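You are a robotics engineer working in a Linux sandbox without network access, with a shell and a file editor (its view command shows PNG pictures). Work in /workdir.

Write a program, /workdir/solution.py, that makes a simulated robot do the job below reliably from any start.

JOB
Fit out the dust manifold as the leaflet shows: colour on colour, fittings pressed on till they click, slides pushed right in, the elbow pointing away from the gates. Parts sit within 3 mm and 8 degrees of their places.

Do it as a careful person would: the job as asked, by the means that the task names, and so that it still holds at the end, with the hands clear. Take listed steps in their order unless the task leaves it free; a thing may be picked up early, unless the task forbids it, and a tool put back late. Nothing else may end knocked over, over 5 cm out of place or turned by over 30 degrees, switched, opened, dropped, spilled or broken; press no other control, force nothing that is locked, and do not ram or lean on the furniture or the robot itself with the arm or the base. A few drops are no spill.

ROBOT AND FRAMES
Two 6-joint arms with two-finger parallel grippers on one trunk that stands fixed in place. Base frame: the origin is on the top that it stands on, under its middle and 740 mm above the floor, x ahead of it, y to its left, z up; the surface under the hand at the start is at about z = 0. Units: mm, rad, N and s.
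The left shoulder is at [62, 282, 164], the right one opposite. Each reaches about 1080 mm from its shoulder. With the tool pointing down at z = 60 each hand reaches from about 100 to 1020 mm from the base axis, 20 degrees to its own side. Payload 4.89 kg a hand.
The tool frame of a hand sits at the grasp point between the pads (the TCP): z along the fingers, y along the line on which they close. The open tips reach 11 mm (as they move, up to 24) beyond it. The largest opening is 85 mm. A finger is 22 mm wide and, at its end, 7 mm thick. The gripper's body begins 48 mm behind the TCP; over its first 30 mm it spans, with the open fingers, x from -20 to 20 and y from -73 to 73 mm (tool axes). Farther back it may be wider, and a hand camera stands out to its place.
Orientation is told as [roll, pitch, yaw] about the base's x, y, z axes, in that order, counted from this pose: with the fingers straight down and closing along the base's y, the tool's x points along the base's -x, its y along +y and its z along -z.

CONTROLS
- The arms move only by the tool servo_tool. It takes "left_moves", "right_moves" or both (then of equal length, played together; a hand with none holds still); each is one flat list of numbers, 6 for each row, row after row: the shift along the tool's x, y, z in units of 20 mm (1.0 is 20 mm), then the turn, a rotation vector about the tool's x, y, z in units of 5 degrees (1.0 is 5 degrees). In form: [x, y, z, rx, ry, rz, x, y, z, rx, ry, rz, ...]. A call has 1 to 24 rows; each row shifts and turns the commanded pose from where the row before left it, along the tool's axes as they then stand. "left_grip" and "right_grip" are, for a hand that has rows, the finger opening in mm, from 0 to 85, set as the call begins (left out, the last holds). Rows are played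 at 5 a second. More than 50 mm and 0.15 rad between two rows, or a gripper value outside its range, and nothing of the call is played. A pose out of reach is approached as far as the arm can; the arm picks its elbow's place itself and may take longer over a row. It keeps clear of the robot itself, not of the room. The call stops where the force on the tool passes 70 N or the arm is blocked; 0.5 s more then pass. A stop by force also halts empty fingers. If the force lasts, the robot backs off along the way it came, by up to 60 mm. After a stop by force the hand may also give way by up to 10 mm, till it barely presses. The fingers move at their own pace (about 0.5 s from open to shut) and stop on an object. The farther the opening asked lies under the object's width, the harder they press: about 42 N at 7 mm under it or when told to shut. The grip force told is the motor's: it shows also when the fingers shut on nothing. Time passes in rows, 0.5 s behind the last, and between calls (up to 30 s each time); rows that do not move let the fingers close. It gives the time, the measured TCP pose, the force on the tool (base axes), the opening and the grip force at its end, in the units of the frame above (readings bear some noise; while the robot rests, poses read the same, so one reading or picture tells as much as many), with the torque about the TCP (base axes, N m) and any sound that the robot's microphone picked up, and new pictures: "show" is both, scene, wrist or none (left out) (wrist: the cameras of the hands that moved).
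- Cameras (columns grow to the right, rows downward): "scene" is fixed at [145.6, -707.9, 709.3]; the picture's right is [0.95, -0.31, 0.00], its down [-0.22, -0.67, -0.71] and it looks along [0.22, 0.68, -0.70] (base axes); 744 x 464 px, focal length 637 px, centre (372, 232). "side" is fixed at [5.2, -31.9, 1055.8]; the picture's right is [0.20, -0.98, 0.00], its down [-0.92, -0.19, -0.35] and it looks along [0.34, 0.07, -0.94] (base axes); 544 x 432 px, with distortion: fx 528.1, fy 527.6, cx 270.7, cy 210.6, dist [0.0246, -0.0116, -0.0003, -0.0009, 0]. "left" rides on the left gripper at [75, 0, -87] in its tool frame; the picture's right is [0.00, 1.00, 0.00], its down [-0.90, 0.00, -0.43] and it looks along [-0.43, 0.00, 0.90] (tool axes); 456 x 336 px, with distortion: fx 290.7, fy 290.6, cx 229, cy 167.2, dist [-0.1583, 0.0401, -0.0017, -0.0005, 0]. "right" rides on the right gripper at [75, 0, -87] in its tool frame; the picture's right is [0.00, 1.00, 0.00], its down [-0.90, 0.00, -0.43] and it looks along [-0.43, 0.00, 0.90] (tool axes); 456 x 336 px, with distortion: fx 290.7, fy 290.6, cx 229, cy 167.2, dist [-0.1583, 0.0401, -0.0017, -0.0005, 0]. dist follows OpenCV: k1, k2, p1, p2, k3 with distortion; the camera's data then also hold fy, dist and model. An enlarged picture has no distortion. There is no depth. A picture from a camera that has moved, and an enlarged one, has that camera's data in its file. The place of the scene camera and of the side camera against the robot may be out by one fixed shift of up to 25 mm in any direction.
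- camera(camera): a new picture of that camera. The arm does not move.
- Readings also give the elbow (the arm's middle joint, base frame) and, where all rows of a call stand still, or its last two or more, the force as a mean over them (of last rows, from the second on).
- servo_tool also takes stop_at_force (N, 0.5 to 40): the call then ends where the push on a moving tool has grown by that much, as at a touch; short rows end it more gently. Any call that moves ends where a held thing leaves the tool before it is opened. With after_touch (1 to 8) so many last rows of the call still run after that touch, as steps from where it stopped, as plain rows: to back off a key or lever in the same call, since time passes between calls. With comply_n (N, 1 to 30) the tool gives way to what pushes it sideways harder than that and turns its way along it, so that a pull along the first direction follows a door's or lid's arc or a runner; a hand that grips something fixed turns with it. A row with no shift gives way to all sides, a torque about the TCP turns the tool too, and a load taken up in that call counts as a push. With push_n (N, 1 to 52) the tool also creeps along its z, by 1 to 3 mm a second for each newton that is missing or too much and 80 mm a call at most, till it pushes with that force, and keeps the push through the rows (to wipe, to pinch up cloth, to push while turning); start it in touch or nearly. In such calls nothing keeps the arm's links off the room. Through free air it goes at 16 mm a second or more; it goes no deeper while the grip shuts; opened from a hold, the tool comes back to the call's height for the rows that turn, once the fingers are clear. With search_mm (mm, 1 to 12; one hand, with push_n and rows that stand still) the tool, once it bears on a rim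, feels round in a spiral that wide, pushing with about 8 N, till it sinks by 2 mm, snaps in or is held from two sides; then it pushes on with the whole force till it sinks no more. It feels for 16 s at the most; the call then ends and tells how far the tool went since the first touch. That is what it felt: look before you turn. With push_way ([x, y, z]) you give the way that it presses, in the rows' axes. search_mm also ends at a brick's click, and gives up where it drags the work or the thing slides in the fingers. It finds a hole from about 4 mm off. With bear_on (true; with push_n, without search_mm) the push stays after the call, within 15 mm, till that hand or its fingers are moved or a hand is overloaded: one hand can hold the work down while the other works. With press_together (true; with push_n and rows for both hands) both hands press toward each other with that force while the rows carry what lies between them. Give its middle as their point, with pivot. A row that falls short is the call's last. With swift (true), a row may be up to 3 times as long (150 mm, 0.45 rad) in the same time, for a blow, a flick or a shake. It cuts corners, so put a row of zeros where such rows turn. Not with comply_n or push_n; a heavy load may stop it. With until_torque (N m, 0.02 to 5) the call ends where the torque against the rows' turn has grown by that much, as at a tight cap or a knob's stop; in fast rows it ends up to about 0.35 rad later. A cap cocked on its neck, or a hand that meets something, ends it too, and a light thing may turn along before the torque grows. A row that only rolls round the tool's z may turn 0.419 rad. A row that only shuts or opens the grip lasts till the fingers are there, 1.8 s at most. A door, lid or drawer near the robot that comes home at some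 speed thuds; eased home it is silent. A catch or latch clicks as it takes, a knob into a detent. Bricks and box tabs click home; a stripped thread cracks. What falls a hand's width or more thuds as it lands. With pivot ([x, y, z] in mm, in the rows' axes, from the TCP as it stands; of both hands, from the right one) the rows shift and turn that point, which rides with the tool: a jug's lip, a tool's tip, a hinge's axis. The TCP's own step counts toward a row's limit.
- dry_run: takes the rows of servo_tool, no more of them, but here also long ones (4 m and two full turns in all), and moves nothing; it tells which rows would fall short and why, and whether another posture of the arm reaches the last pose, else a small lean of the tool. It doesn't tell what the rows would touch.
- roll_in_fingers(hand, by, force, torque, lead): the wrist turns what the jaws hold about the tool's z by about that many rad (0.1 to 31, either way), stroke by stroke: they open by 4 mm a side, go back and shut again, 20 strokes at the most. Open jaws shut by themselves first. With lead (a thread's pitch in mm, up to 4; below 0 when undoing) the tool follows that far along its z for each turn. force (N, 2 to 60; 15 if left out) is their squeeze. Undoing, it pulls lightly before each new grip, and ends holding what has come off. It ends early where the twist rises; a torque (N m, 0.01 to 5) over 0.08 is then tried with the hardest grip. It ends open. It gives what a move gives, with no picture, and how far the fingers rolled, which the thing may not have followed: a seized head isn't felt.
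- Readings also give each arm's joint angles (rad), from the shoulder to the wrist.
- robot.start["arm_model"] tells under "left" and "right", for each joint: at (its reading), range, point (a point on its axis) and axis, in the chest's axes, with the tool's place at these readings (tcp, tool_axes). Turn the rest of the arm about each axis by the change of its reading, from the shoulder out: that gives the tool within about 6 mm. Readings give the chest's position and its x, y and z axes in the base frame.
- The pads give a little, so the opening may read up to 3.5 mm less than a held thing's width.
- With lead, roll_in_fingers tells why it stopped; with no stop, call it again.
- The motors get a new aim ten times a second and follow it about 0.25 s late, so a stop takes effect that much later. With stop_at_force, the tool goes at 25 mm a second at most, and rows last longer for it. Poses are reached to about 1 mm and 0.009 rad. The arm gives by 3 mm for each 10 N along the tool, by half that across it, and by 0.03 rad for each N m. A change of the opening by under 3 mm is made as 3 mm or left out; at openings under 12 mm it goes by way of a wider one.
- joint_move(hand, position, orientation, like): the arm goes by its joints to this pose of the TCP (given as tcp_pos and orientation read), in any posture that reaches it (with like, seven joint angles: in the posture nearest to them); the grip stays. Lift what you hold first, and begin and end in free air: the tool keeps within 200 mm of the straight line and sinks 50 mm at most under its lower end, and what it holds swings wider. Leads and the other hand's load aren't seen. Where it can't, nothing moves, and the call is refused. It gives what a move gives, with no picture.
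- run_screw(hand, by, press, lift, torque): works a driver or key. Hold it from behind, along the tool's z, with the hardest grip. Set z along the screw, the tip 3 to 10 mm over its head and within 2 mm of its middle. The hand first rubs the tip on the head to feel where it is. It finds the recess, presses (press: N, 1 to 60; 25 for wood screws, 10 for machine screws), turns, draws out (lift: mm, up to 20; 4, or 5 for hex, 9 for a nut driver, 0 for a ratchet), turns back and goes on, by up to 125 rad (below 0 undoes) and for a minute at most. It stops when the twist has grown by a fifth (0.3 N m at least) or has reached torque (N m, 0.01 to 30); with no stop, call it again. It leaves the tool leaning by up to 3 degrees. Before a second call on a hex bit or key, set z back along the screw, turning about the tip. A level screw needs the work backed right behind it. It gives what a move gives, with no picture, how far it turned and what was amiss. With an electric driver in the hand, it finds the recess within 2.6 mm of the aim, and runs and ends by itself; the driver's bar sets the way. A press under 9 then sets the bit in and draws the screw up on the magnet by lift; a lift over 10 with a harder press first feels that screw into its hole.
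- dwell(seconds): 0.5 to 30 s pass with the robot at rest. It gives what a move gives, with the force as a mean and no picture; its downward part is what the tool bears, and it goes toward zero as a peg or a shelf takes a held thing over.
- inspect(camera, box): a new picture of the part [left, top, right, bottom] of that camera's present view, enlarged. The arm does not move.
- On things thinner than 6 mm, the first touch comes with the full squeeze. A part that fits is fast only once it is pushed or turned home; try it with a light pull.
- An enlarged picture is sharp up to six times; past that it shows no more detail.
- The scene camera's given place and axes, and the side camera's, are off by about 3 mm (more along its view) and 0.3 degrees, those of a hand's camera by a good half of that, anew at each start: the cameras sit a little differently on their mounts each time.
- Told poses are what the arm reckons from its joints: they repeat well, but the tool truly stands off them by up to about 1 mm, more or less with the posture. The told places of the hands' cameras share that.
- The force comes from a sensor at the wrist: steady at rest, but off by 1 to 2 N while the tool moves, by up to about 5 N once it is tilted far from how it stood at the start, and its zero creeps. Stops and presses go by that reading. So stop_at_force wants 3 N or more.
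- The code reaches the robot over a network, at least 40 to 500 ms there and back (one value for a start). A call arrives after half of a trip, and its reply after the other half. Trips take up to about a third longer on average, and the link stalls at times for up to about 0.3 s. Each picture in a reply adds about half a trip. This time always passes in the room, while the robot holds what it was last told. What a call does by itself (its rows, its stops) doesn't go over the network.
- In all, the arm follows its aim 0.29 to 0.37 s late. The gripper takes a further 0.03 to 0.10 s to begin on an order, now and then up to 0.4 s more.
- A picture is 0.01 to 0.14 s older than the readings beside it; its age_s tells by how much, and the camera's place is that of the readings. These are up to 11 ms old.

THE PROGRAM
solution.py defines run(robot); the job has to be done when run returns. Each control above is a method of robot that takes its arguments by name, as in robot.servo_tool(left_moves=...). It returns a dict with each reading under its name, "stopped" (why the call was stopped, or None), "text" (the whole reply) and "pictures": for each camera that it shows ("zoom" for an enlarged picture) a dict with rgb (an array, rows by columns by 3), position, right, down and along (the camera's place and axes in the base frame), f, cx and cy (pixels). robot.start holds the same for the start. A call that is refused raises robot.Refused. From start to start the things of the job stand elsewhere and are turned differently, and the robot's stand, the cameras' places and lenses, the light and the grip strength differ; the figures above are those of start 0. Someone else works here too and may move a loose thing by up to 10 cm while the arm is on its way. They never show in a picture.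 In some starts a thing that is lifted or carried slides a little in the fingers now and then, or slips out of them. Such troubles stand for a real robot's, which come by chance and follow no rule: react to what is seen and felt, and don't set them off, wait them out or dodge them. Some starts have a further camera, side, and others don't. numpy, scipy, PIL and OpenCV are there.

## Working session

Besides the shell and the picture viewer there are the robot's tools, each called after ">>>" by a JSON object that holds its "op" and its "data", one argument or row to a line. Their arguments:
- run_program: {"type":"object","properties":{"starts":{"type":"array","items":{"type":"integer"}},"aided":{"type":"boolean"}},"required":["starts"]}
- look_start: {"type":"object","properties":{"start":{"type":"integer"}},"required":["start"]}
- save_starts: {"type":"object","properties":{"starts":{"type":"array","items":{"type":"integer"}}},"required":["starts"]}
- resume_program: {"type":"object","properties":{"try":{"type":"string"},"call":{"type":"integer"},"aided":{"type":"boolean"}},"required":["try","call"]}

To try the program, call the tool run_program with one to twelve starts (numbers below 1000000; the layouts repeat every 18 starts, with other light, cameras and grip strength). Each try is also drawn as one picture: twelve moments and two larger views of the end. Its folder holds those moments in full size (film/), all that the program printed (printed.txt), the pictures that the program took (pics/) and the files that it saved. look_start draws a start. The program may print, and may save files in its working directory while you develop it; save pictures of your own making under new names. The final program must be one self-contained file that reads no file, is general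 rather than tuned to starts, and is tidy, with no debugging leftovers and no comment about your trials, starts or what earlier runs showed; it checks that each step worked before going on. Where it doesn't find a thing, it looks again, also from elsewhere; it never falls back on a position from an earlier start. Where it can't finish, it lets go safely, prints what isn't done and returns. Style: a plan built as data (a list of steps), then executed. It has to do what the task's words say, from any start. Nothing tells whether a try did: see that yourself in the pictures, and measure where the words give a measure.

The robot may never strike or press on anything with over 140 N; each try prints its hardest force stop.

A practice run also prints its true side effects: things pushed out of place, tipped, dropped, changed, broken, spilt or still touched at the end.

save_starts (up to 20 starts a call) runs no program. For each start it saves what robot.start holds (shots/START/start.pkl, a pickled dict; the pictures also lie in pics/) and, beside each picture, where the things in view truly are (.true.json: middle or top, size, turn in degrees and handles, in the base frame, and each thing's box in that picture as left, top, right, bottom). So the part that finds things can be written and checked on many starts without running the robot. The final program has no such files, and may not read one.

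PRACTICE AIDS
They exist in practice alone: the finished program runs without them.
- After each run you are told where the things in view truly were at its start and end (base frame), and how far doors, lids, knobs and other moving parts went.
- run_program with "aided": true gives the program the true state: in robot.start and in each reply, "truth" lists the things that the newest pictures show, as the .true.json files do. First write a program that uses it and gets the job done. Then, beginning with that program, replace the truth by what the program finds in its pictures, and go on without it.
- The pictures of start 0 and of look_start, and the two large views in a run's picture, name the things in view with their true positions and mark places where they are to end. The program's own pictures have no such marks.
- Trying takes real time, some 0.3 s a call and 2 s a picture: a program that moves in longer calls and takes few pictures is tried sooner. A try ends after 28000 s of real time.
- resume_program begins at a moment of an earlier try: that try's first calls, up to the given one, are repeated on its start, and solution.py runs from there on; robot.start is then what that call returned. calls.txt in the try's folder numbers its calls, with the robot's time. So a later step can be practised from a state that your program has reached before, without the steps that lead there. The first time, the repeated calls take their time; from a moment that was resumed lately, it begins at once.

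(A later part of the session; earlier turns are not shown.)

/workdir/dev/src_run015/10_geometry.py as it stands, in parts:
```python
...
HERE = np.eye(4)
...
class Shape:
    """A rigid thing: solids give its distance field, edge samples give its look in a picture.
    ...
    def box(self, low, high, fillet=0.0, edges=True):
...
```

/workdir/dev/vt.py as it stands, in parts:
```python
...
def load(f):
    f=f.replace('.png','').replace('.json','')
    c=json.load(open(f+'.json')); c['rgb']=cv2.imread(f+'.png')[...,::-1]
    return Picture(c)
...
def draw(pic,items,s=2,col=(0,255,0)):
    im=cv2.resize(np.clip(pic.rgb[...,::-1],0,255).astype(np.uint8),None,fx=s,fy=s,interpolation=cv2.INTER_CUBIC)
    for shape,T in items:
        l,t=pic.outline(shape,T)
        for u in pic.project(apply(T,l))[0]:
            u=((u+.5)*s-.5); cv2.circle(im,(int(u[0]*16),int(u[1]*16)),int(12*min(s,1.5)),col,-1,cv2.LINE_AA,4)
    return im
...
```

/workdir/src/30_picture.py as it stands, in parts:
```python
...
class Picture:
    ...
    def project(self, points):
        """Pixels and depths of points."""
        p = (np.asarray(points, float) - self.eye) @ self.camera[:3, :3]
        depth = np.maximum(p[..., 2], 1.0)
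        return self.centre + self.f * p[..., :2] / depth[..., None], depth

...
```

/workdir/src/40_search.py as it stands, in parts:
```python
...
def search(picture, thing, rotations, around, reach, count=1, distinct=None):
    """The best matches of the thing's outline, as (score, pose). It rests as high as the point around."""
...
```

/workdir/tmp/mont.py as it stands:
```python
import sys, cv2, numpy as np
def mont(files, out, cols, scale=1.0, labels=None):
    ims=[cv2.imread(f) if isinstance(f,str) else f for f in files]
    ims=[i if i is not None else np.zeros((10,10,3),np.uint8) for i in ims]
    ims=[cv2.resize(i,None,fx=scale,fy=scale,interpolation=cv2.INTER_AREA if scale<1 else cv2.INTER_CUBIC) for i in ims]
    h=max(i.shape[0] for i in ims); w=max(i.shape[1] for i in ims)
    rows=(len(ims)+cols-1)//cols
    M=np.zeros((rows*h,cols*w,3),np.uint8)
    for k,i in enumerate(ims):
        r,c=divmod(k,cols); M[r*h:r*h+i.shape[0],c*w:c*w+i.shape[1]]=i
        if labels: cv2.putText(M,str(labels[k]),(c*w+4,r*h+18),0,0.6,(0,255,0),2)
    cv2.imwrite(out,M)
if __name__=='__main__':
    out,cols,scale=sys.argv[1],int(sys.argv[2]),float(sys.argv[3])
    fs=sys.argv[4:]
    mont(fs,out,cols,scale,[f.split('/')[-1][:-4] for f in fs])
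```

```bash
cd /workdir && cat src/30_* src/40_*; cat dev/k8.py; for r in runs/019_*; do echo $r; grep -v "^ \|^==" $r/log.txt; done
```

```text
# ======================================================================================
# Pictures, and fitting shapes to their edges
# ======================================================================================

class Picture:
    """A picture without distortion. camera is its pose: x to the right, y down, z along the view."""

    def __init__(self, shot, forward=0.0):
        self.f, self.centre = float(shot["f"]), np.array([shot["cx"], shot["cy"]]) - 0.5
        rgb = np.asarray(shot["rgb"])
        if np.any(shot.get("dist", 0)):
            lens, plain = (np.array([[self.f, 0, self.centre[0]], [0, fy, self.centre[1]], [0, 0, 1]])
                           for fy in (shot["fy"], self.f))
            rgb = cv2.undistort(rgb, lens, np.asarray(shot["dist"], float), None, plain)
        axes = np.column_stack([shot["right"], shot["down"], shot["along"]])
        self.camera = pose(Rotation.from_matrix(axes).as_matrix(), shot["position"]) @ shift(0, 0, forward)
        self.eye = self.camera[:3, 3]
        self.rgb, self.size = rgb.astype(np.float32), np.array(rgb.shape[1::-1])
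        self.robot = np.full(rgb.shape[:2], np.inf, np.float32)   # depth of the robot, where it shows
        self.screen = self.robot                                  # the same with other things added
        self.smoothed = {}

    def project(self, points):
        """Pixels and depths of points."""
        p = (np.asarray(points, float) - self.eye) @ self.camera[:3, :3]
        depth = np.maximum(p[..., 2], 1.0)
        return self.centre + self.f * p[..., :2] / depth[..., None], depth

    def rays(self, pixels):
        """The lines of sight through pixels, for a depth of 1."""
        xy = (np.asarray(pixels, float) - self.centre) / self.f
        return np.concatenate([xy, np.ones_like(xy[..., :1])], -1) @ self.camera[:3, :3].T

    def at_height(self, pixels, z):
        """The points of the level z that show at these pixels."""
        rays = self.rays(pixels)
        return self.eye + rays * ((z - self.eye[2]) / np.minimum(rays[..., 2:], -0.05))

    def smooth(self, sigma):
        sigma = max(0.7, round(sigma * 2) / 2)
        if sigma not in self.smoothed:
            self.smoothed[sigma] = cv2.GaussianBlur(self.rgb, (0, 0), sigma)
        return self.smoothed[sigma]

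    def mark_robot(self, centres, radii):
        pixels, depths = self.project(centres)
        for k in np.argsort(radii - depths):
            if depths[k] > 1.3 * radii[k] and np.abs(pixels[k]).max() < 5000:
                size = self.f * (radii[k] + 1) * np.linalg.norm(centres[k] - self.eye) / depths[k] ** 2
                cv2.circle(self.robot, np.int32(pixels[k]), int(size + 1), float(depths[k] - radii[k]), -1)

    def screen_with(self, things, floor=0.0):
        """Let these things hide what lies behind them, as far as they rise over the floor."""
        rays = self.rays(np.moveaxis(np.mgrid[1.5:self.size[1]:4, 1.5:self.size[0]:4][::-1], 0, -1))
        lengths, nearest = np.linalg.norm(rays, axis=-1), np.full(rays.shape[:2], np.inf, np.float32)
        for thing in things:
            near = np.linalg.norm(np.cross(rays, thing.middle - self.eye), axis=-1) < (thing.kind.radius + 3) * lengths
            depths, gaps = np.zeros(near.sum()), 0
            for _ in range(14):
                depths += gaps / lengths[near]
                gaps = np.minimum(thing.distance(self.eye + depths[:, None] * rays[near]) - 1, 500)
            met = (gaps < 1.5) & (self.eye[2] + depths * rays[near][:, 2] > floor)
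            nearest[near] = np.minimum(nearest[near], np.where(met, depths + 5, np.inf))
        self.screen = np.minimum(self.robot, cv2.resize(nearest, tuple(self.size), interpolation=cv2.INTER_NEAREST))

    def shows(self, points):
        """Which points lie in the picture, and not behind its screen."""
        pixels, depths = self.project(points)
        inside = np.all((pixels >= 3) & (pixels < self.size - 3), axis=-1)
        u, v = np.moveaxis(np.where(inside[..., None], pixels, 0).astype(int), -1, 0)
        return inside & (depths < self.screen[v, u])

    def outline(self, shape, T, every=1):
        """Points and tangents, in the shape's frame, of its edges that show in the picture."""
        eye = apply(inverse(T), self.eye)
        points, tangents = shape.edge_points(eye)[::every], shape.edges[::every, 3:6]
        shown = self.shows(apply(T, points))
        shown[shown] = shape.shows(points[shown], eye)
        return points[shown], tangents[shown]

    def match(self, T, outline, reach):
        """Look for an edge within reach (mm) to both sides of each outline point.

        Gives the points, the normals across edge and line of sight, how far along these the
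        edge lies, and its strength from 0 to 1.
        """
        points, tangents = apply(T, outline[0]), outline[1] @ T[:3, :3].T
        normals = np.cross(unit(points - self.eye), tangents)
        keep = np.linalg.norm(normals, axis=1) > 0.25
        points, tangents, normals = points[keep], tangents[keep], unit(normals[keep])
        if not len(points):
            return points, normals, np.zeros(0), np.zeros(0)
        pixels, depths = self.project(points)
        along = unit(self.project(points + tangents)[0] - pixels)
        across = along[:, ::-1] * [-1, 1]
        scale = np.sum((self.project(points + normals)[0] - pixels) * across, 1)
        per_mm = self.f / np.median(depths)
        step = max(0.6, reach * per_mm / 9)
        count = int(np.ceil(reach * per_mm / step)) + 2
        ladder = np.arange(-count, count + 1) * step
        line = pixels[:, None] + across[:, None] * ladder[:, None]
        aside = along[:, None] * max(1.0, 0.6 * per_mm)
        profile = sum(sample(self.smooth(step * 0.9), line + k * aside) for k in (-1, 0, 1)) / 3
        slope = np.linalg.norm(profile[:, 2:] - profile[:, :-2], axis=2) / (profile.mean((1, 2))[:, None] + 30)
        left, middle, right = slope[:, :-2], slope[:, 1:-1], slope[:, 2:]
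        bulge = np.maximum(2 * middle - left - right, 1e-6)
        offsets = (ladder[2:-2] + step * 0.5 * (right - left) / bulge) / scale[:, None]
        strengths = np.where((middle >= left) & (middle > right), middle ** 2 / (middle ** 2 + 0.07 ** 2), 0)
        best = np.argmax(strengths * middle ** 0.25 * np.exp(-1.5 * np.minimum(np.abs(offsets) / reach, 5) ** 2), 1)
        pick = np.arange(len(points)), best
        return points, normals, np.where(strengths[pick] > 0, offsets[pick], 0), strengths[pick]


def sample(image, pixels):
    pixels = pixels.astype(np.float32)
    return cv2.remap(image, pixels[..., 0], pixels[..., 1], cv2.INTER_LINEAR, borderMode=cv2.BORDER_REPLICATE)


FREE = np.eye(6)
LEVEL, ON_TABLE = FREE[:, [0, 1, 2, 5]], FREE[:, [0, 1, 5]]
COARSE, FINE = (6, 4, 3, 2), (2, 1.4, 1, 0.7, 0.7)


def fit(picture, shape, T, reaches=COARSE + FINE, freedom=FREE, every=1):
    """Move pose T till the shape's outline lies on the picture's edges.

    The columns of freedom are the allowed motions (shift, then turn, in the base frame's axes).
    """
    damping = freedom.T @ np.diag([1, 1, 1, 600, 600, 600]) @ freedom * 0.02
    for reach in reaches:
        outline = picture.outline(shape, T, every)
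        for _ in range(2):
            points, normals, offsets, strengths = picture.match(T, outline, reach)
            if len(points) < 12:
                return T
            middle = points.mean(0)
            J = np.hstack([normals, np.cross(points - middle, normals)]) @ freedom
            move = np.zeros(J.shape[1])
            for width in (1.0, 0.5, 0.3):
                weights = strengths / (1 + ((offsets - J @ move) / (width * reach)) ** 2) ** 2
                move = np.linalg.solve(J.T @ (J * weights[:, None]) + damping * reach ** 2, J.T @ (weights * offsets))
            move = freedom @ move
            T = shift(move[:3]) @ about(middle, pose(twist(move[3:]))) @ T
    return T


def agreement(picture, shape, T, tolerance=0.5):
    """The share of the shape's outline that lies on edges, with weight on its worst direction."""
    tolerance = max(tolerance, 1.1 * np.linalg.norm(T[:3, 3] - picture.eye) / picture.f)
    _, normals, offsets, strengths = picture.match(T, picture.outline(shape, T), 2 * tolerance)
    hits, flat = strengths * np.exp(-(offsets / tolerance) ** 2), normals @ picture.camera[:3, :2]
    shares = np.linalg.eigvals(np.linalg.solve(flat.T @ flat + 3 * np.eye(2), flat.T @ (flat * hits[:, None]))).real
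    return 0.75 * shares.min() + 0.25 * shares.max()


def clutter(picture, shape, T):
    """Of the picture's edges within the shape's outline, the share that the shape does not explain."""
    pixels, depths = picture.project(apply(T, picture.outline(shape, T)[0]))
    if len(pixels) < 12:
        return 1.0
    per_mm = picture.f / np.median(depths)
    shades = np.uint8(np.clip(100 * np.log(picture.smooth(0.35 * per_mm) / 30 + 1), 0, 255))
    edges = (cv2.Canny(shades, 90 / per_mm, 180 / per_mm, L2gradient=True) > 0) & np.isinf(picture.screen)
    inside, explained = np.zeros((2, *edges.shape), np.uint8)
    cv2.fillConvexPoly(inside, cv2.convexHull(np.int32(pixels + 0.5)), 1)
    for pixel in np.int32(pixels + 0.5):
        cv2.circle(explained, pixel, round(1.5 * per_mm), 1, -1)
    return np.sum(edges & (inside > explained)) / (np.sum(edges & (inside + explained > 0)) + 20 * per_mm)


# ======================================================================================
# Searching a picture for a thing
# ======================================================================================

def colour_shares(rgb):
    """How much each pixel is of each colour, from 0 to 1."""
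    r, g, b = np.moveaxis(np.log(rgb + 4), -1, 0)
    warm, green = r - b, g - (r + b) / 2
    shares = {"red": np.clip(-green / 0.15 - 0.7, 0, 1) * (warm > 0.3),
              "yellow": np.clip(green / 0.15 - 1.5, 0, 1),
              "blue": np.clip(-warm / 0.25 - 1.3, 0, 1)}
    shares["any"] = np.ones_like(r)
    shares["grey"] = np.clip(1 - sum(shares[colour] for colour in COLOURS), 0, 1) * np.clip((0.75 - warm) / 0.3, 0, 1)
    return shares


BINS = 8   # of edge directions


def edge_maps(picture, grid, pitch, colour):
    """The picture laid on a level grid: one map for each edge direction, and one of the colour."""
    pixels, depths = picture.project(grid)
    image = sample(picture.smooth(0.7 * pitch * picture.f / np.median(depths)), pixels)
    seen = picture.shows(grid)
    seen &= np.isinf(cv2.remap(picture.screen, *np.moveaxis(np.float32(pixels), -1, 0), cv2.INTER_NEAREST))
    scale = 8 * (cv2.blur(image.mean(2), (7, 7)) + 30)[..., None]
    dx, dy = (cv2.Sobel(image, cv2.CV_32F, *order) / scale for order in ((1, 0), (0, 1)))
    double = np.sum((dx + 1j * dy) ** 2, 2)
    strength = np.abs(double) / (np.abs(double) + 0.035 ** 2) * cv2.erode(np.uint8(seen), np.ones((3, 3)))
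    maps = []
    for k in range(BINS):
        facing = np.cos(np.angle(double) - 2 * np.pi * k / BINS)
        along = np.float32(strength * np.maximum(-facing, 0) ** 2)
        maps.append(cv2.GaussianBlur(cv2.dilate(along, np.ones((3, 3))), (0, 0), 1.0))
    maps = np.where(seen, np.maximum(maps - 0.4 * np.mean(maps, 0), 0), 0.12)
    return np.uint8(255 * maps[:, ::2, ::2]), np.float32(colour_shares(image)[colour] * seen)[::2, ::2]


def orientations(kind, tilt, count):
    """Rotations with the z axis up to tilt from the vertical; count sets how close they lie."""
    axes = [Z] + [axis for axis in directions(count) if angle_between(axis, Z) < tilt]
    spins = np.array([turn(Z, angle)[:3, :3] for angle in kind.spins])
    return np.concatenate([swing(Z, axis)[:3, :3] @ spins for axis in axes])


def search(picture, thing, rotations, around, reach, count=1, distinct=None):
    """The best matches of the thing's outline, as (score, pose). It rests as high as the point around."""
    kind, side = thing.kind, 16
    small = kind.radius < 100
    pitch = 1.0 if small else 2.5
    heights = around[2] - np.min(rotations[:, 2] @ (kind.points - kind.middle).T, 1)
    level, tiles = np.median(heights), int(np.ceil(reach / (side * pitch)))
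    border = int(0.8 * kind.radius / pitch)
    steps = (np.arange(2 * (tiles * side + 2 * border)) - tiles * side - 2 * border) * pitch
    grid = np.stack(np.broadcast_arrays(around[0] + steps, around[1] + steps[:, None], level), -1)
    maps, colour = edge_maps(picture, grid, pitch, thing.colour)
    colour = np.minimum(cv2.GaussianBlur(colour, (0, 0), 0.2 * kind.radius / pitch) / 0.5, 1)
    windows = np.lib.stride_tricks.sliding_window_view(maps, (side, side), (1, 2))
    found = []
    for row, column in itertools.product(border + side * np.arange(tiles), repeat=2):
        tint = colour[row:row + side, column:column + side]
        if tint.max() < 0.5:
            continue
        middles = grid[2 * row + side, 2 * column + side] + (heights - level)[:, None] * Z
        views = np.argmax(np.einsum("ni,nij->nj", picture.eye - middles, rotations) @ VIEWS.T, 1)
        local = np.array([kind.template(view) for view in views])
        points = (local[..., :3] - kind.middle) @ rotations.transpose(0, 2, 1) + middles[:, None] - picture.eye
        ends = points + local[..., 3:] @ rotations.transpose(0, 2, 1)
        points, ends = (picture.eye[:2] + p[..., :2] * (level - picture.eye[2]) / np.minimum(p[..., 2:], -20)
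                        for p in (points, ends))
        bins = np.round(np.arctan2(*(ends - points).T[::-1]).T / np.pi * BINS).astype(int) % BINS
        cells = np.round((points - grid[0, 0, :2]) / (2 * pitch) - side / 2).astype(int)
        cells = np.clip(cells, 0, windows.shape[1] - 1)
        scores = windows[bins, cells[..., 1], cells[..., 0]].sum(1, dtype=np.uint16) * (tint / 255 / local.shape[1])
        scores = scores.reshape(len(rotations), -1)
        for k in np.argsort(-scores.max(1))[:60]:
            v, u = divmod(scores[k].argmax(), side)
            middle = middles[k] + 2 * pitch * np.array([u - side / 2, v - side / 2, 0])
            found.append((scores[k].max(), pose(rotations[k], middle) @ shift(-kind.middle)))
    best = []
    for score, T in sorted(found, key=lambda match: -match[0]):
        if len(best) < count and all(distinct(T, other) for _, other in best):
            best.append((score, T))
    return best


def rest_gap(world, thing, T):
    """How far a thing in pose T would float over the table and the other things; below 0, sink in."""
    return world.things_distance(apply(T, thing.kind.points), (thing,)).min()


def merit(world, picture, thing, T):
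    """How well a loose thing in pose T explains the picture, less how unlikely that pose is."""
    kind, gap = thing.kind, rest_gap(world, thing, T)
    in_sight = min(1, picture.shows(apply(T, kind.points)).mean() / 0.75)
    leaning = np.interp(tilt_of(T), [0, 15, 26, 40], [0, 0.045, 0.045, 0.1]) * (kind is not ELBOW)
    floating = 0.02 * max(0, -3 - gap, gap - (20 if kind is SLIDE else 12))
    unexplained = max(0, clutter(picture, kind.shape, T) - (0.25 if kind is GATE else 0.15))
    return in_sight * agreement(picture, kind.shape, T) - leaning - floating - unexplained


def recognise(world, picture, thing, around):
    """The pose, resting near a point, that explains the picture best, as (merit, pose)."""
    kind, reach = thing.kind, 32 if thing.kind is ELBOW else 16

    def best_of(poses, count):
        return sorted(((merit(world, picture, thing, T), T) for T in poses), key=lambda match: -match[0])[:count]

    rotations = orientations(kind, 181, 120) if thing.tumbled else orientations(kind, 26, 300)
    matches = search(picture, thing, rotations, around, reach, 12, lambda A, B: kind.difference(A, B) > 5)
    matches += search(picture, thing, orientations(kind, 0, 1), around, reach)
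    poses = [fit(picture, kind.shape, T, (3, 2), LEVEL, every=2) for _, T in matches]
    poses = [T for _, T in best_of([fit(picture, kind.shape, T, (2.5, 1.8, 1.2), every=2) for T in poses], 4)]
    if kind is ELBOW:
        poses += [fit(picture, kind.shape, T @ ELBOW_SWAP, (4, 3, 2), every=2) for T in poses[:2]]
    return (best_of([fit(picture, kind.shape, T, FINE[1:]) for T in poses], 1) or [(0, None)])[0]


def search_leaflet(picture):
    """The pose by the wall in which the sheet is most plainly paler than what lies around it: (score, pose)."""
    paleness = np.log(picture.smooth(1)[..., 2] + 4)
    edges = LEAFLET.shape.edges[::3]
    outward = np.cross(edges[:, 3:6], LEAFLET_FACE[:3, 2])
    places = np.array([shift(x, y, 0) for x in range(400, 600, 5) for y in range(-220, 180, 8)])
    poses = np.concatenate([places @ turn(Z, yaw) for yaw in LEAFLET.spins])
    inner, outer = (placed(poses, edges[:, :3] + side * outward) for side in (-6, 6))
    contrast = sample(paleness, picture.project(inner)[0]) - sample(paleness, picture.project(outer)[0])
    scores = np.mean(np.clip(contrast / 0.2, -1, 1) * (picture.shows(inner) & picture.shows(outer)), 1)
    return scores.max(), fit(picture, LEAFLET.shape, poses[scores.argmax()], (5, 4, 3, 2), ON_TABLE)


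def lettering(picture, T):
    """How strongly letters show on the front face of a gate in pose T; None if that face is not in sight."""
    x, z = np.meshgrid(np.arange(-19, 19.1, 0.5), np.arange(4, 9.1))
    band = apply(T, np.stack([x, np.full_like(x, -28), z], -1))
    if -T[:3, 1] @ unit(picture.eye - band.mean((0, 1))) < 0.22 or picture.shows(band).mean() < 0.95:
        return None
    rows = np.log(sample(picture.smooth(1), picture.project(band)[0]) + 10)
    ripple = np.linalg.norm(cv2.GaussianBlur(rows, (5, 3), 0) - cv2.GaussianBlur(rows, (17, 3), 0), axis=2)
    return np.median(ripple[:, 8:-8].mean(0))


def colour_share(picture, points, colour):
    """How much of a colour shows at these points."""
    points = points[picture.shows(points)]
    if not len(points):
        return 0.0
    return colour_shares(sample(picture.smooth(1), picture.project(points[None])[0]))[colour].mean()


def spigot_colours(picture, T):
    """The colours of the front row of spigots of a base in pose T, or None if they are not plain to see."""
    a = np.radians(np.arange(0, 360, 10))
    rim = np.stack([16.4 * np.cos(a), FRONT_ROW + 16.4 * np.sin(a), np.full_like(a, BASE_TOP + 12)], 1)
    shares = [{colour: colour_share(picture, apply(T, rim + x * X), colour) for colour in COLOURS} for x in SPIGOT_X]
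    order = max(itertools.permutations(COLOURS), key=lambda order: sum(map(dict.get, shares, order)))
    return order if np.median(list(map(dict.get, shares, order))) > 0.3 else None
import sys; sys.path.insert(0,'dev')
from vt import *
sg=float(sys.argv[1]); c={}
for f in glob.glob('runs/0*/pics/*.json')+glob.glob('shots/*/pics/*.json'):
    if 'true' in f or 'zoom' in f: continue
    j=json.load(open(f))
    if 'along' not in j: continue
    R=np.column_stack([j['right'],j['down'],j['along']]); p=(np.array([280,sg*800,60.])-j['position'])@R
    if p[2]>50:
        off=np.hypot(p[0]/p[2],p[1]/p[2]+.1); k=int(re.search(r'(?:start|shots/)(\d+)',f)[1])
        if off<.6: c[k]=min(c.get(k,(9,'')),(off,f))
ks=sorted(c,key=lambda k:(k%18!=16,c[k][0]))[:9]; ims=[]
sh=Shape(12); sh.box((100,sg*700-100+sg*100,0),(450,sg*700+100+sg*100,200))
for k in ks:
    p=load(c[k][1]); print(k,k%18,c[k],p.eye.round()); im=cv2.resize(draw(p,[(sh,HERE)],1),(500,350)); cv2.putText(im,str(k),(5,25),0,.9,(0,255,255),2); ims.append(im)
ims+=[ims[0]*0]*9
cv2.imwrite('tmp/a.png',np.vstack([np.hstack(ims[k:k+3]) for k in (0,3,6)]))
runs/019_start19
elbow: the elbow slipped out of the fingers
runs/019_start22
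runs/019_start29
right cap: the fingers met something beside the cap 1
right cap: the cap 1 is not where it was
red gate's slide: no way to pass the slide 1 on
red gate's slide: no way to pass the slide 1 on
yellow gate's slide: the slide 2 does not enter its slot
yellow gate's slide: the slide 2 does not enter its slot
runs/019_start30
elbow: the elbow is not where it was
elbow: the elbow is not in its place
runs/019_start31
elbow: the elbow is not in its place
runs/019_start32
runs/019_start33
left cap: the fingers did not close on the cap 2
runs/019_start34
yellow gate: the yellow gate is not where it was
red gate's slide: the slide 3 does not enter its slot
red gate's slide: the slide 3 does not enter its slot
red gate's slide: the slide 3 does not enter its slot
yellow gate's slide: the right hand did not arrive: stopped in row 9 (right hand): the arm was blocked (hand on something outside); the commanded pose is now the measured one
yellow gate's slide: the right hand did not arrive: stopped in row 3 (right hand): the arm was blocked; the commanded pose is now the measured one
yellow gate's slide: the right hand did not arrive: stopped in row 3 (right hand): the force on the tool passed its limit at 70 N (the readings are from after the stop); the commanded pose is now the measured one
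yellow gate's slide: the right hand did not arrive: stopped in row 3 (right hand): the force on the tool passed its limit at 70 N (the readings are from after the stop); the commanded pose is now the measured one
yellow gate's slide: the slide 2 does not enter its slot
blue gate's slide: the fingers cannot get at the slide 1
blue gate's slide: the fingers cannot get at the slide 1
blue gate's slide: the fingers cannot get at the slide 1
blue gate's slide: the fingers cannot get at the slide 1
blue gate's slide: the fingers cannot get at the slide 1
blue gate's slide: the fingers cannot get at the slide 1
blue gate's slide: the fingers cannot get at the slide 1
blue gate's slide: the fingers cannot get at the slide 1
blue gate's slide: the fingers cannot get at the slide 1
Stopped, gave up on the blue gate's slide. Not done: blue gate's slide, red cuff, yellow cuff, blue cuff.
runs/019_start35
red gate's slide: the slide 3 does not enter its slot
blue gate's slide: cannot make out the slide 1 in the fingers
blue gate's slide: the slide 1 does not enter its slot
blue gate's slide: the fingers did not close on the slide 1
blue gate's slide: the slide 1 is not where it was
red cuff: the red cuff slipped out of the fingers
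runs/019_start43
red gate's slide: the slide 2 does not enter its slot
red gate's slide: the slide 2 does not enter its slot
yellow gate's slide: cannot make out the slide 3 in the fingers
yellow gate's slide: cannot make out the slide 3 in the fingers
yellow gate's slide: no way to pass the slide 1 on
yellow gate's slide: no way to pass the slide 1 on
```

```bash
cd /workdir && export OMP_NUM_THREADS=1 OPENBLAS_NUM_THREADS=1 && python dev/k8.py 1 && ls runs/019_start34 runs/019_start34/film | head -50
```

```text
16 16 (np.float64(0.1983063454741701), 'runs/009_start16/pics/000_scene.json') [ 627. -921.  986.]
34 16 (np.float64(0.43370679064626777), 'runs/019_start34/pics/000_side.json') [  75. -741.  656.]
32 14 (np.float64(0.19501166167255923), 'runs/019_start32/pics/000_side.json') [ -135. -1362.  1216.]
7 7 (np.float64(0.20381309938538872), 'runs/009_start7/pics/000_scene.json') [-240. -910. 1395.]
17 17 (np.float64(0.20422589633397104), 'shots/17/pics/000_scene.json') [ 145. -881.  640.]
26 8 (np.float64(0.21097034660536357), 'runs/017_start26/pics/000_side.json') [ -160. -1205.   725.]
4 4 (np.float64(0.23273764515868836), 'runs/005_start4/pics/000_side.json') [ -409. -1256.  1007.]
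14 14 (np.float64(0.23292702444985125), 'runs/009_start14/pics/000_side.json') [ -388. -1257.  1198.]
13 13 (np.float64(0.2358998147122745), 'runs/009_start13/pics/000_scene.json') [  -28. -1122.   801.]
runs/019_start34:
calls.txt
film
film.png
log.txt
pics
printed.txt
solution.py
state_108.pkl
state_142.pkl
state_167.pkl
state_175.pkl
state_202.pkl
state_226.pkl
state_259.pkl
state_289.pkl
state_328.pkl
state_344.pkl
state_348.pkl
state_351.pkl
state_354.pkl
state_357.pkl
state_390.pkl
state_412.pkl
state_413.pkl
state_414.pkl
state_415.pkl
state_416.pkl
state_417.pkl
state_418.pkl
state_419.pkl
state_420.pkl
state_65.pkl
state_88.pkl

runs/019_start34/film:
00_0s.png
01_35s.png
02_61s.png
03_103s.png
04_135s.png
05_199s.png
06_247s.png
07_344s.png
08_426s.png
09_588s.png
10_695s.png
11_780s.png
```

View /workdir/tmp/a.png

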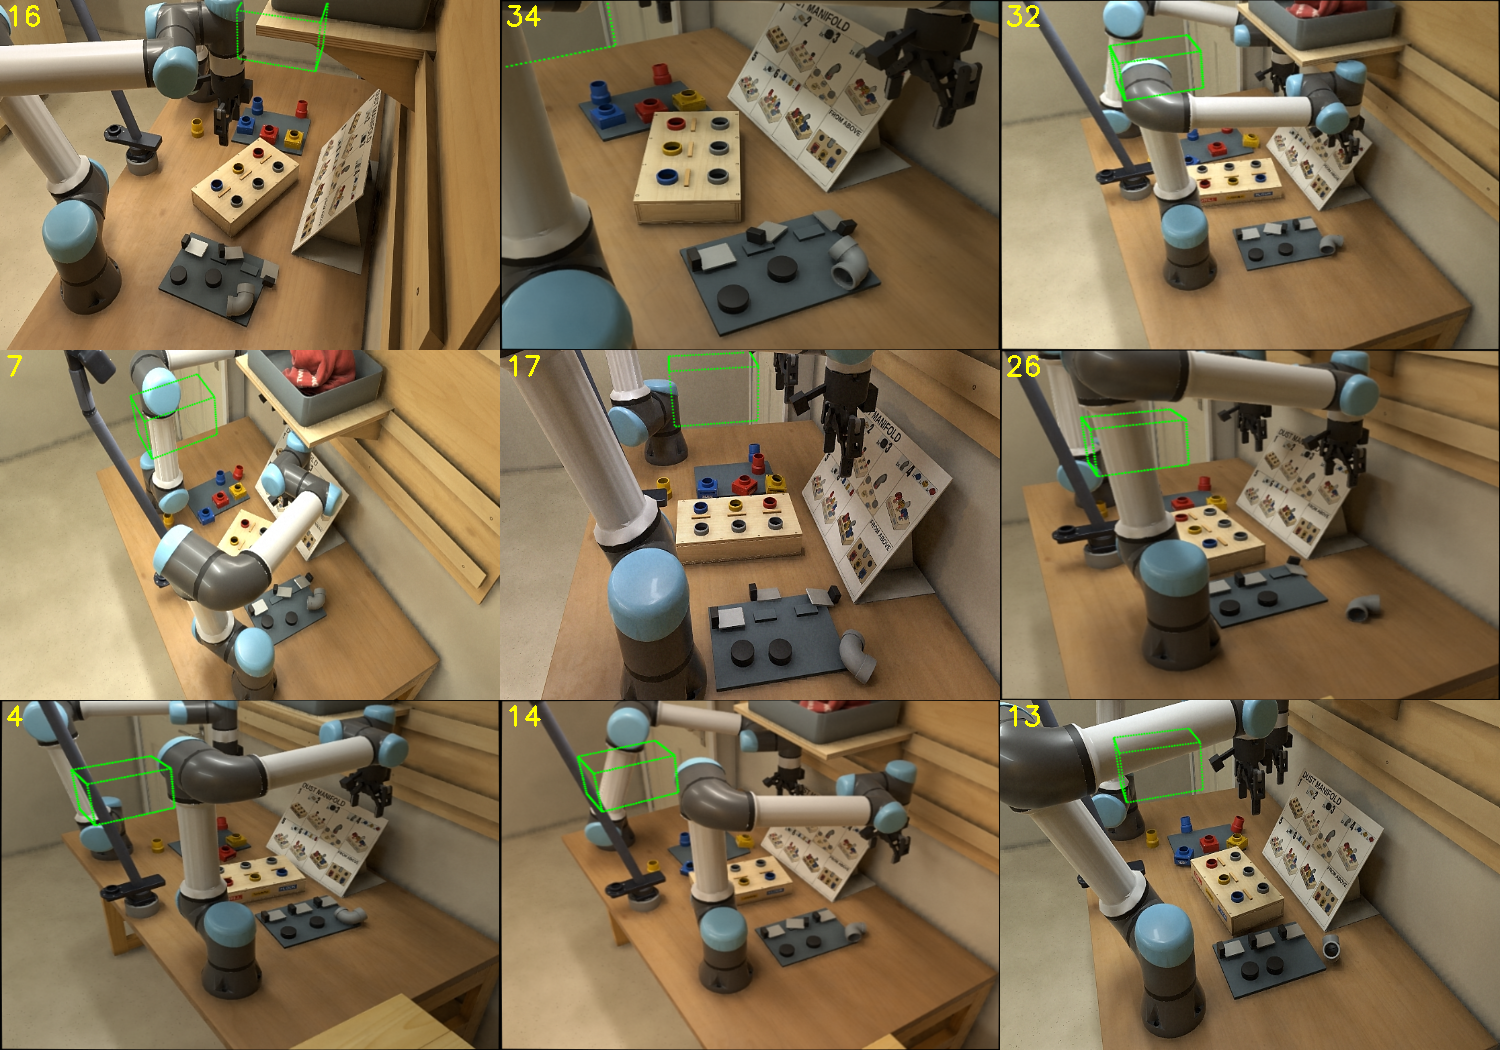

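```bash
cd /workdir && export OMP_NUM_THREADS=1 OPENBLAS_NUM_THREADS=1 && cat > dev/k9.py <<'E'
import sys; sys.path.insert(0,'dev')
from vt import *
P=np.array([float(v) for v in sys.argv[1].split(',')]); c={}
for f in glob.glob('runs/0*/pics/*.json')+glob.glob('shots/*/pics/*.json'):
    if 'true' in f or 'zoom' in f: continue
    j=json.load(open(f))
    if 'along' not in j: continue
    R=np.column_stack([j['right'],j['down'],j['along']]); p=(P-j['position'])@R
    if p[2]>50:
        u=j['f']*p[0]/p[2]/j['cx']; v=j['f']*p[1]/p[2]/j['cy']; off=max(abs(u),abs(v)); k=int(re.search(r'(?:start|shots/)(\d+)',f)[1])
        key=(k%18,tuple(np.round(np.array(j['position'])/150).astype(int)))
        if off<1.1: c[key]=min(c.get(key,(9,'')),(off,f))
ks=sorted(c,key=lambda k:c[k][0])[:12]; ims=[]
for k in ks:
    p=load(c[k][1]); print(k[0],round(c[k][0],2),c[k][1],p.eye.round()); im=np.ascontiguousarray(np.clip(p.rgb[...,::-1],0,255).astype(np.uint8)); cv2.circle(im,np.int32(p.project(P)[0]),4,(0,255,0),-1); im=cv2.resize(im,(456,336)); cv2.putText(im,str(k[0]),(5,25),0,.9,(0,255,255),2); ims.append(im)
ims+=[ims[0]*0]*12
cv2.imwrite('tmp/a.png',np.vstack([np.hstack(ims[k:k+4]) for k in (0,4,8)]))
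E
python dev/k9.py 100,-850,150
```

```text
7 0.54 runs/019_start43/pics/000_side.json [ -67. 1096.  657.]
2 0.63 runs/017_start20/pics/000_side.json [-55. 836. 485.]
15 0.64 runs/019_start33/pics/000_scene.json [-576.  817. 1302.]
13 0.66 runs/019_start31/pics/000_side.json [ 191. 1034.  824.]
3 0.83 runs/009_start3/pics/000_side.json [ 66. 748. 550.]
17 0.83 shots/17/pics/000_side.json [ -7. 721. 640.]
11 0.89 runs/009_start11/pics/000_scene.json [242. 781. 667.]
0 0.95 runs/017_start18/pics/000_side.json [197. 812. 649.]
5 0.96 runs/017_start23/pics/000_scene.json [ 306. 1014.  911.]
16 0.96 runs/019_start34/pics/000_scene.json [-51. 690. 656.]
9 0.96 shots/9/pics/000_scene.json [-79. 299. 903.]
17 0.97 runs/019_start35/pics/085_right.json [190.  29. 215.]
```

View /workdir/tmp/a.png

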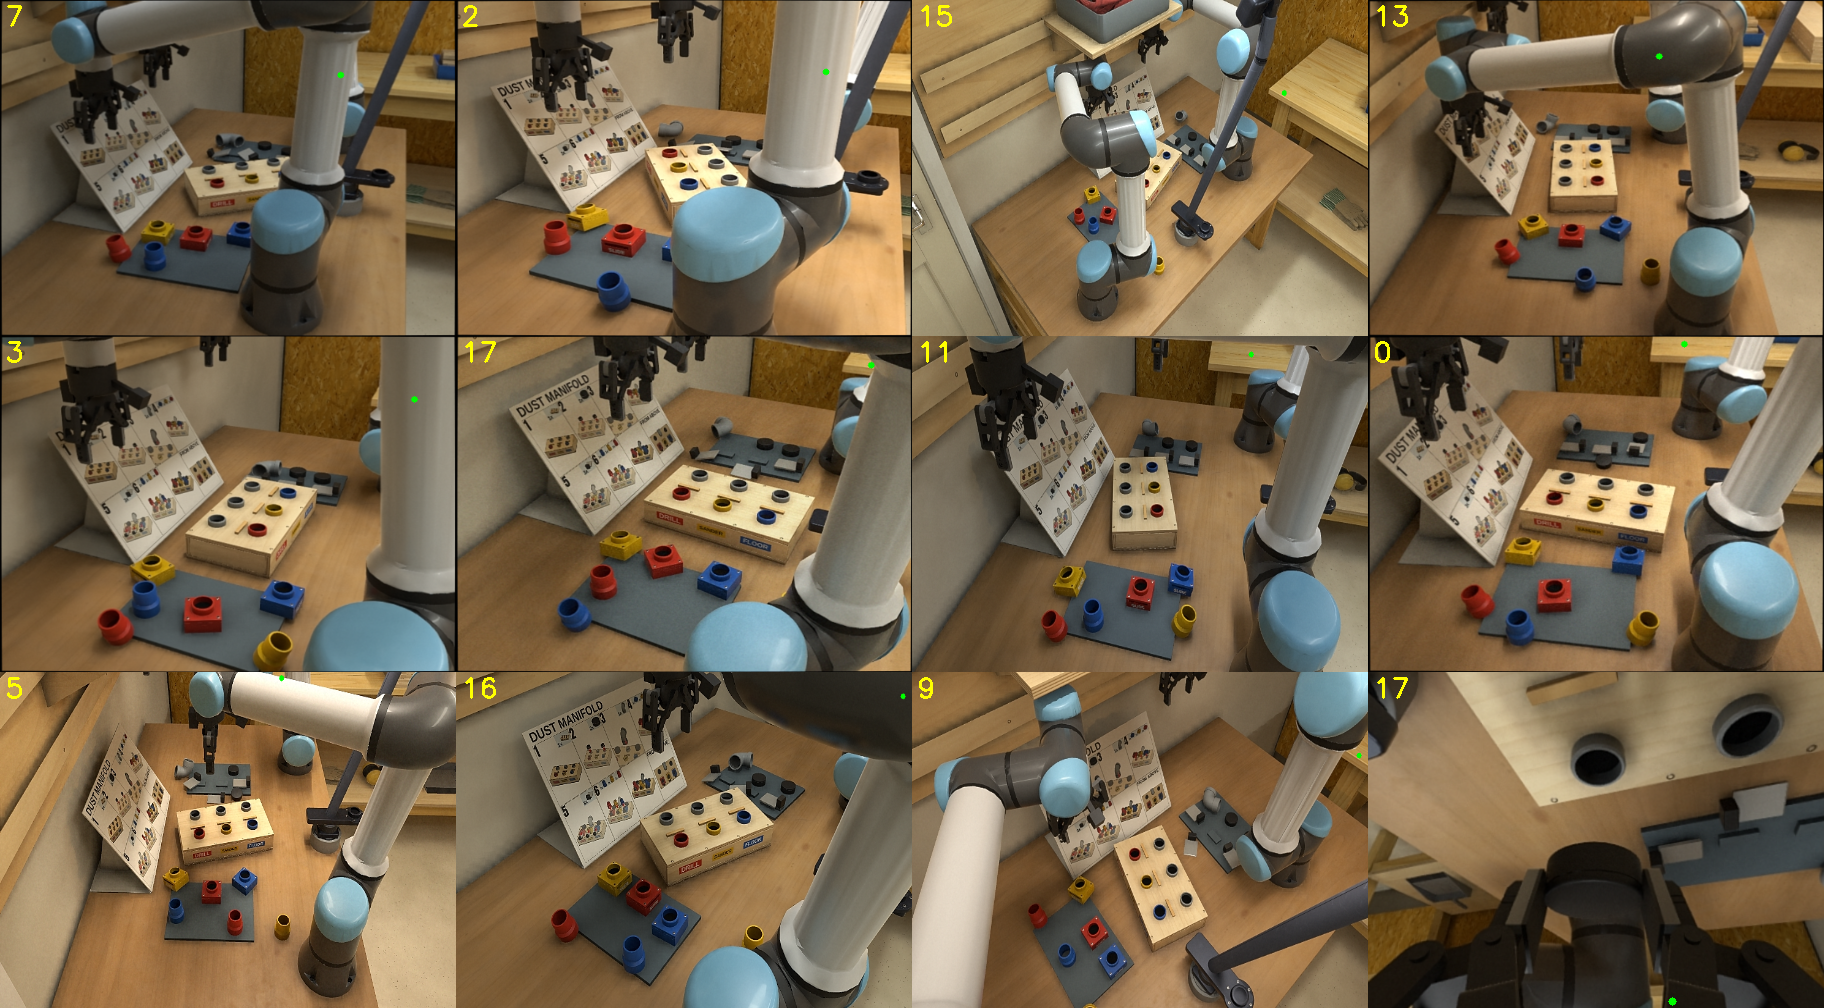

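```bash
cd /workdir && export OMP_NUM_THREADS=1 OPENBLAS_NUM_THREADS=1 && cat > dev/k10.py <<'E'
import sys; sys.path.insert(0,'dev')
from vt import *
fs=['runs/019_start33/pics/000_scene','runs/009_start11/pics/000_scene','runs/017_start18/pics/000_side','runs/005_start4/pics/000_side','runs/019_start43/pics/000_side','runs/019_start31/pics/000_side']
sh=Shape(14); sh.box((-900,-1400,120),(230,-800,160))
ims=[]
for f in fs:
    p=load(f); im=draw(p,[(sh,HERE)],1); print(f,p.size,p.eye.round()); 
    c=np.zeros((480,744,3),np.uint8); im=im[:480,:744]; c[:im.shape[0],:im.shape[1]]=im; ims.append(c)
cv2.imwrite('tmp/a.png',np.vstack([np.hstack(ims[k:k+2]) for k in (0,2,4)]))
for k in (15,11,0,4,7,13,16):
    t=json.load(open(glob.glob(f'shots/{k}/pics/*scene.true.json')[0]))
    print(k,[ (x['name'],x.get('middle') or x.get('top')) for x in (t if isinstance(t,list) else t['things']) if 'leaf' in x['name']])
E
python dev/k10.py
```

```text
runs/019_start33/pics/000_scene [744 464] [-576.  817. 1302.]
runs/009_start11/pics/000_scene [744 464] [242. 781. 667.]
runs/017_start18/pics/000_side [544 432] [197. 812. 649.]
runs/005_start4/pics/000_side [544 432] [ -409. -1256.  1007.]
runs/019_start43/pics/000_side [544 432] [ -67. 1096.  657.]
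runs/019_start31/pics/000_side [544 432] [ 191. 1034.  824.]
15 [('leaflet', None)]
11 [('leaflet', None)]
0 [('leaflet', None)]
4 [('leaflet', None)]
7 [('leaflet', None)]
13 [('leaflet', None)]
16 [('leaflet', None)]
```

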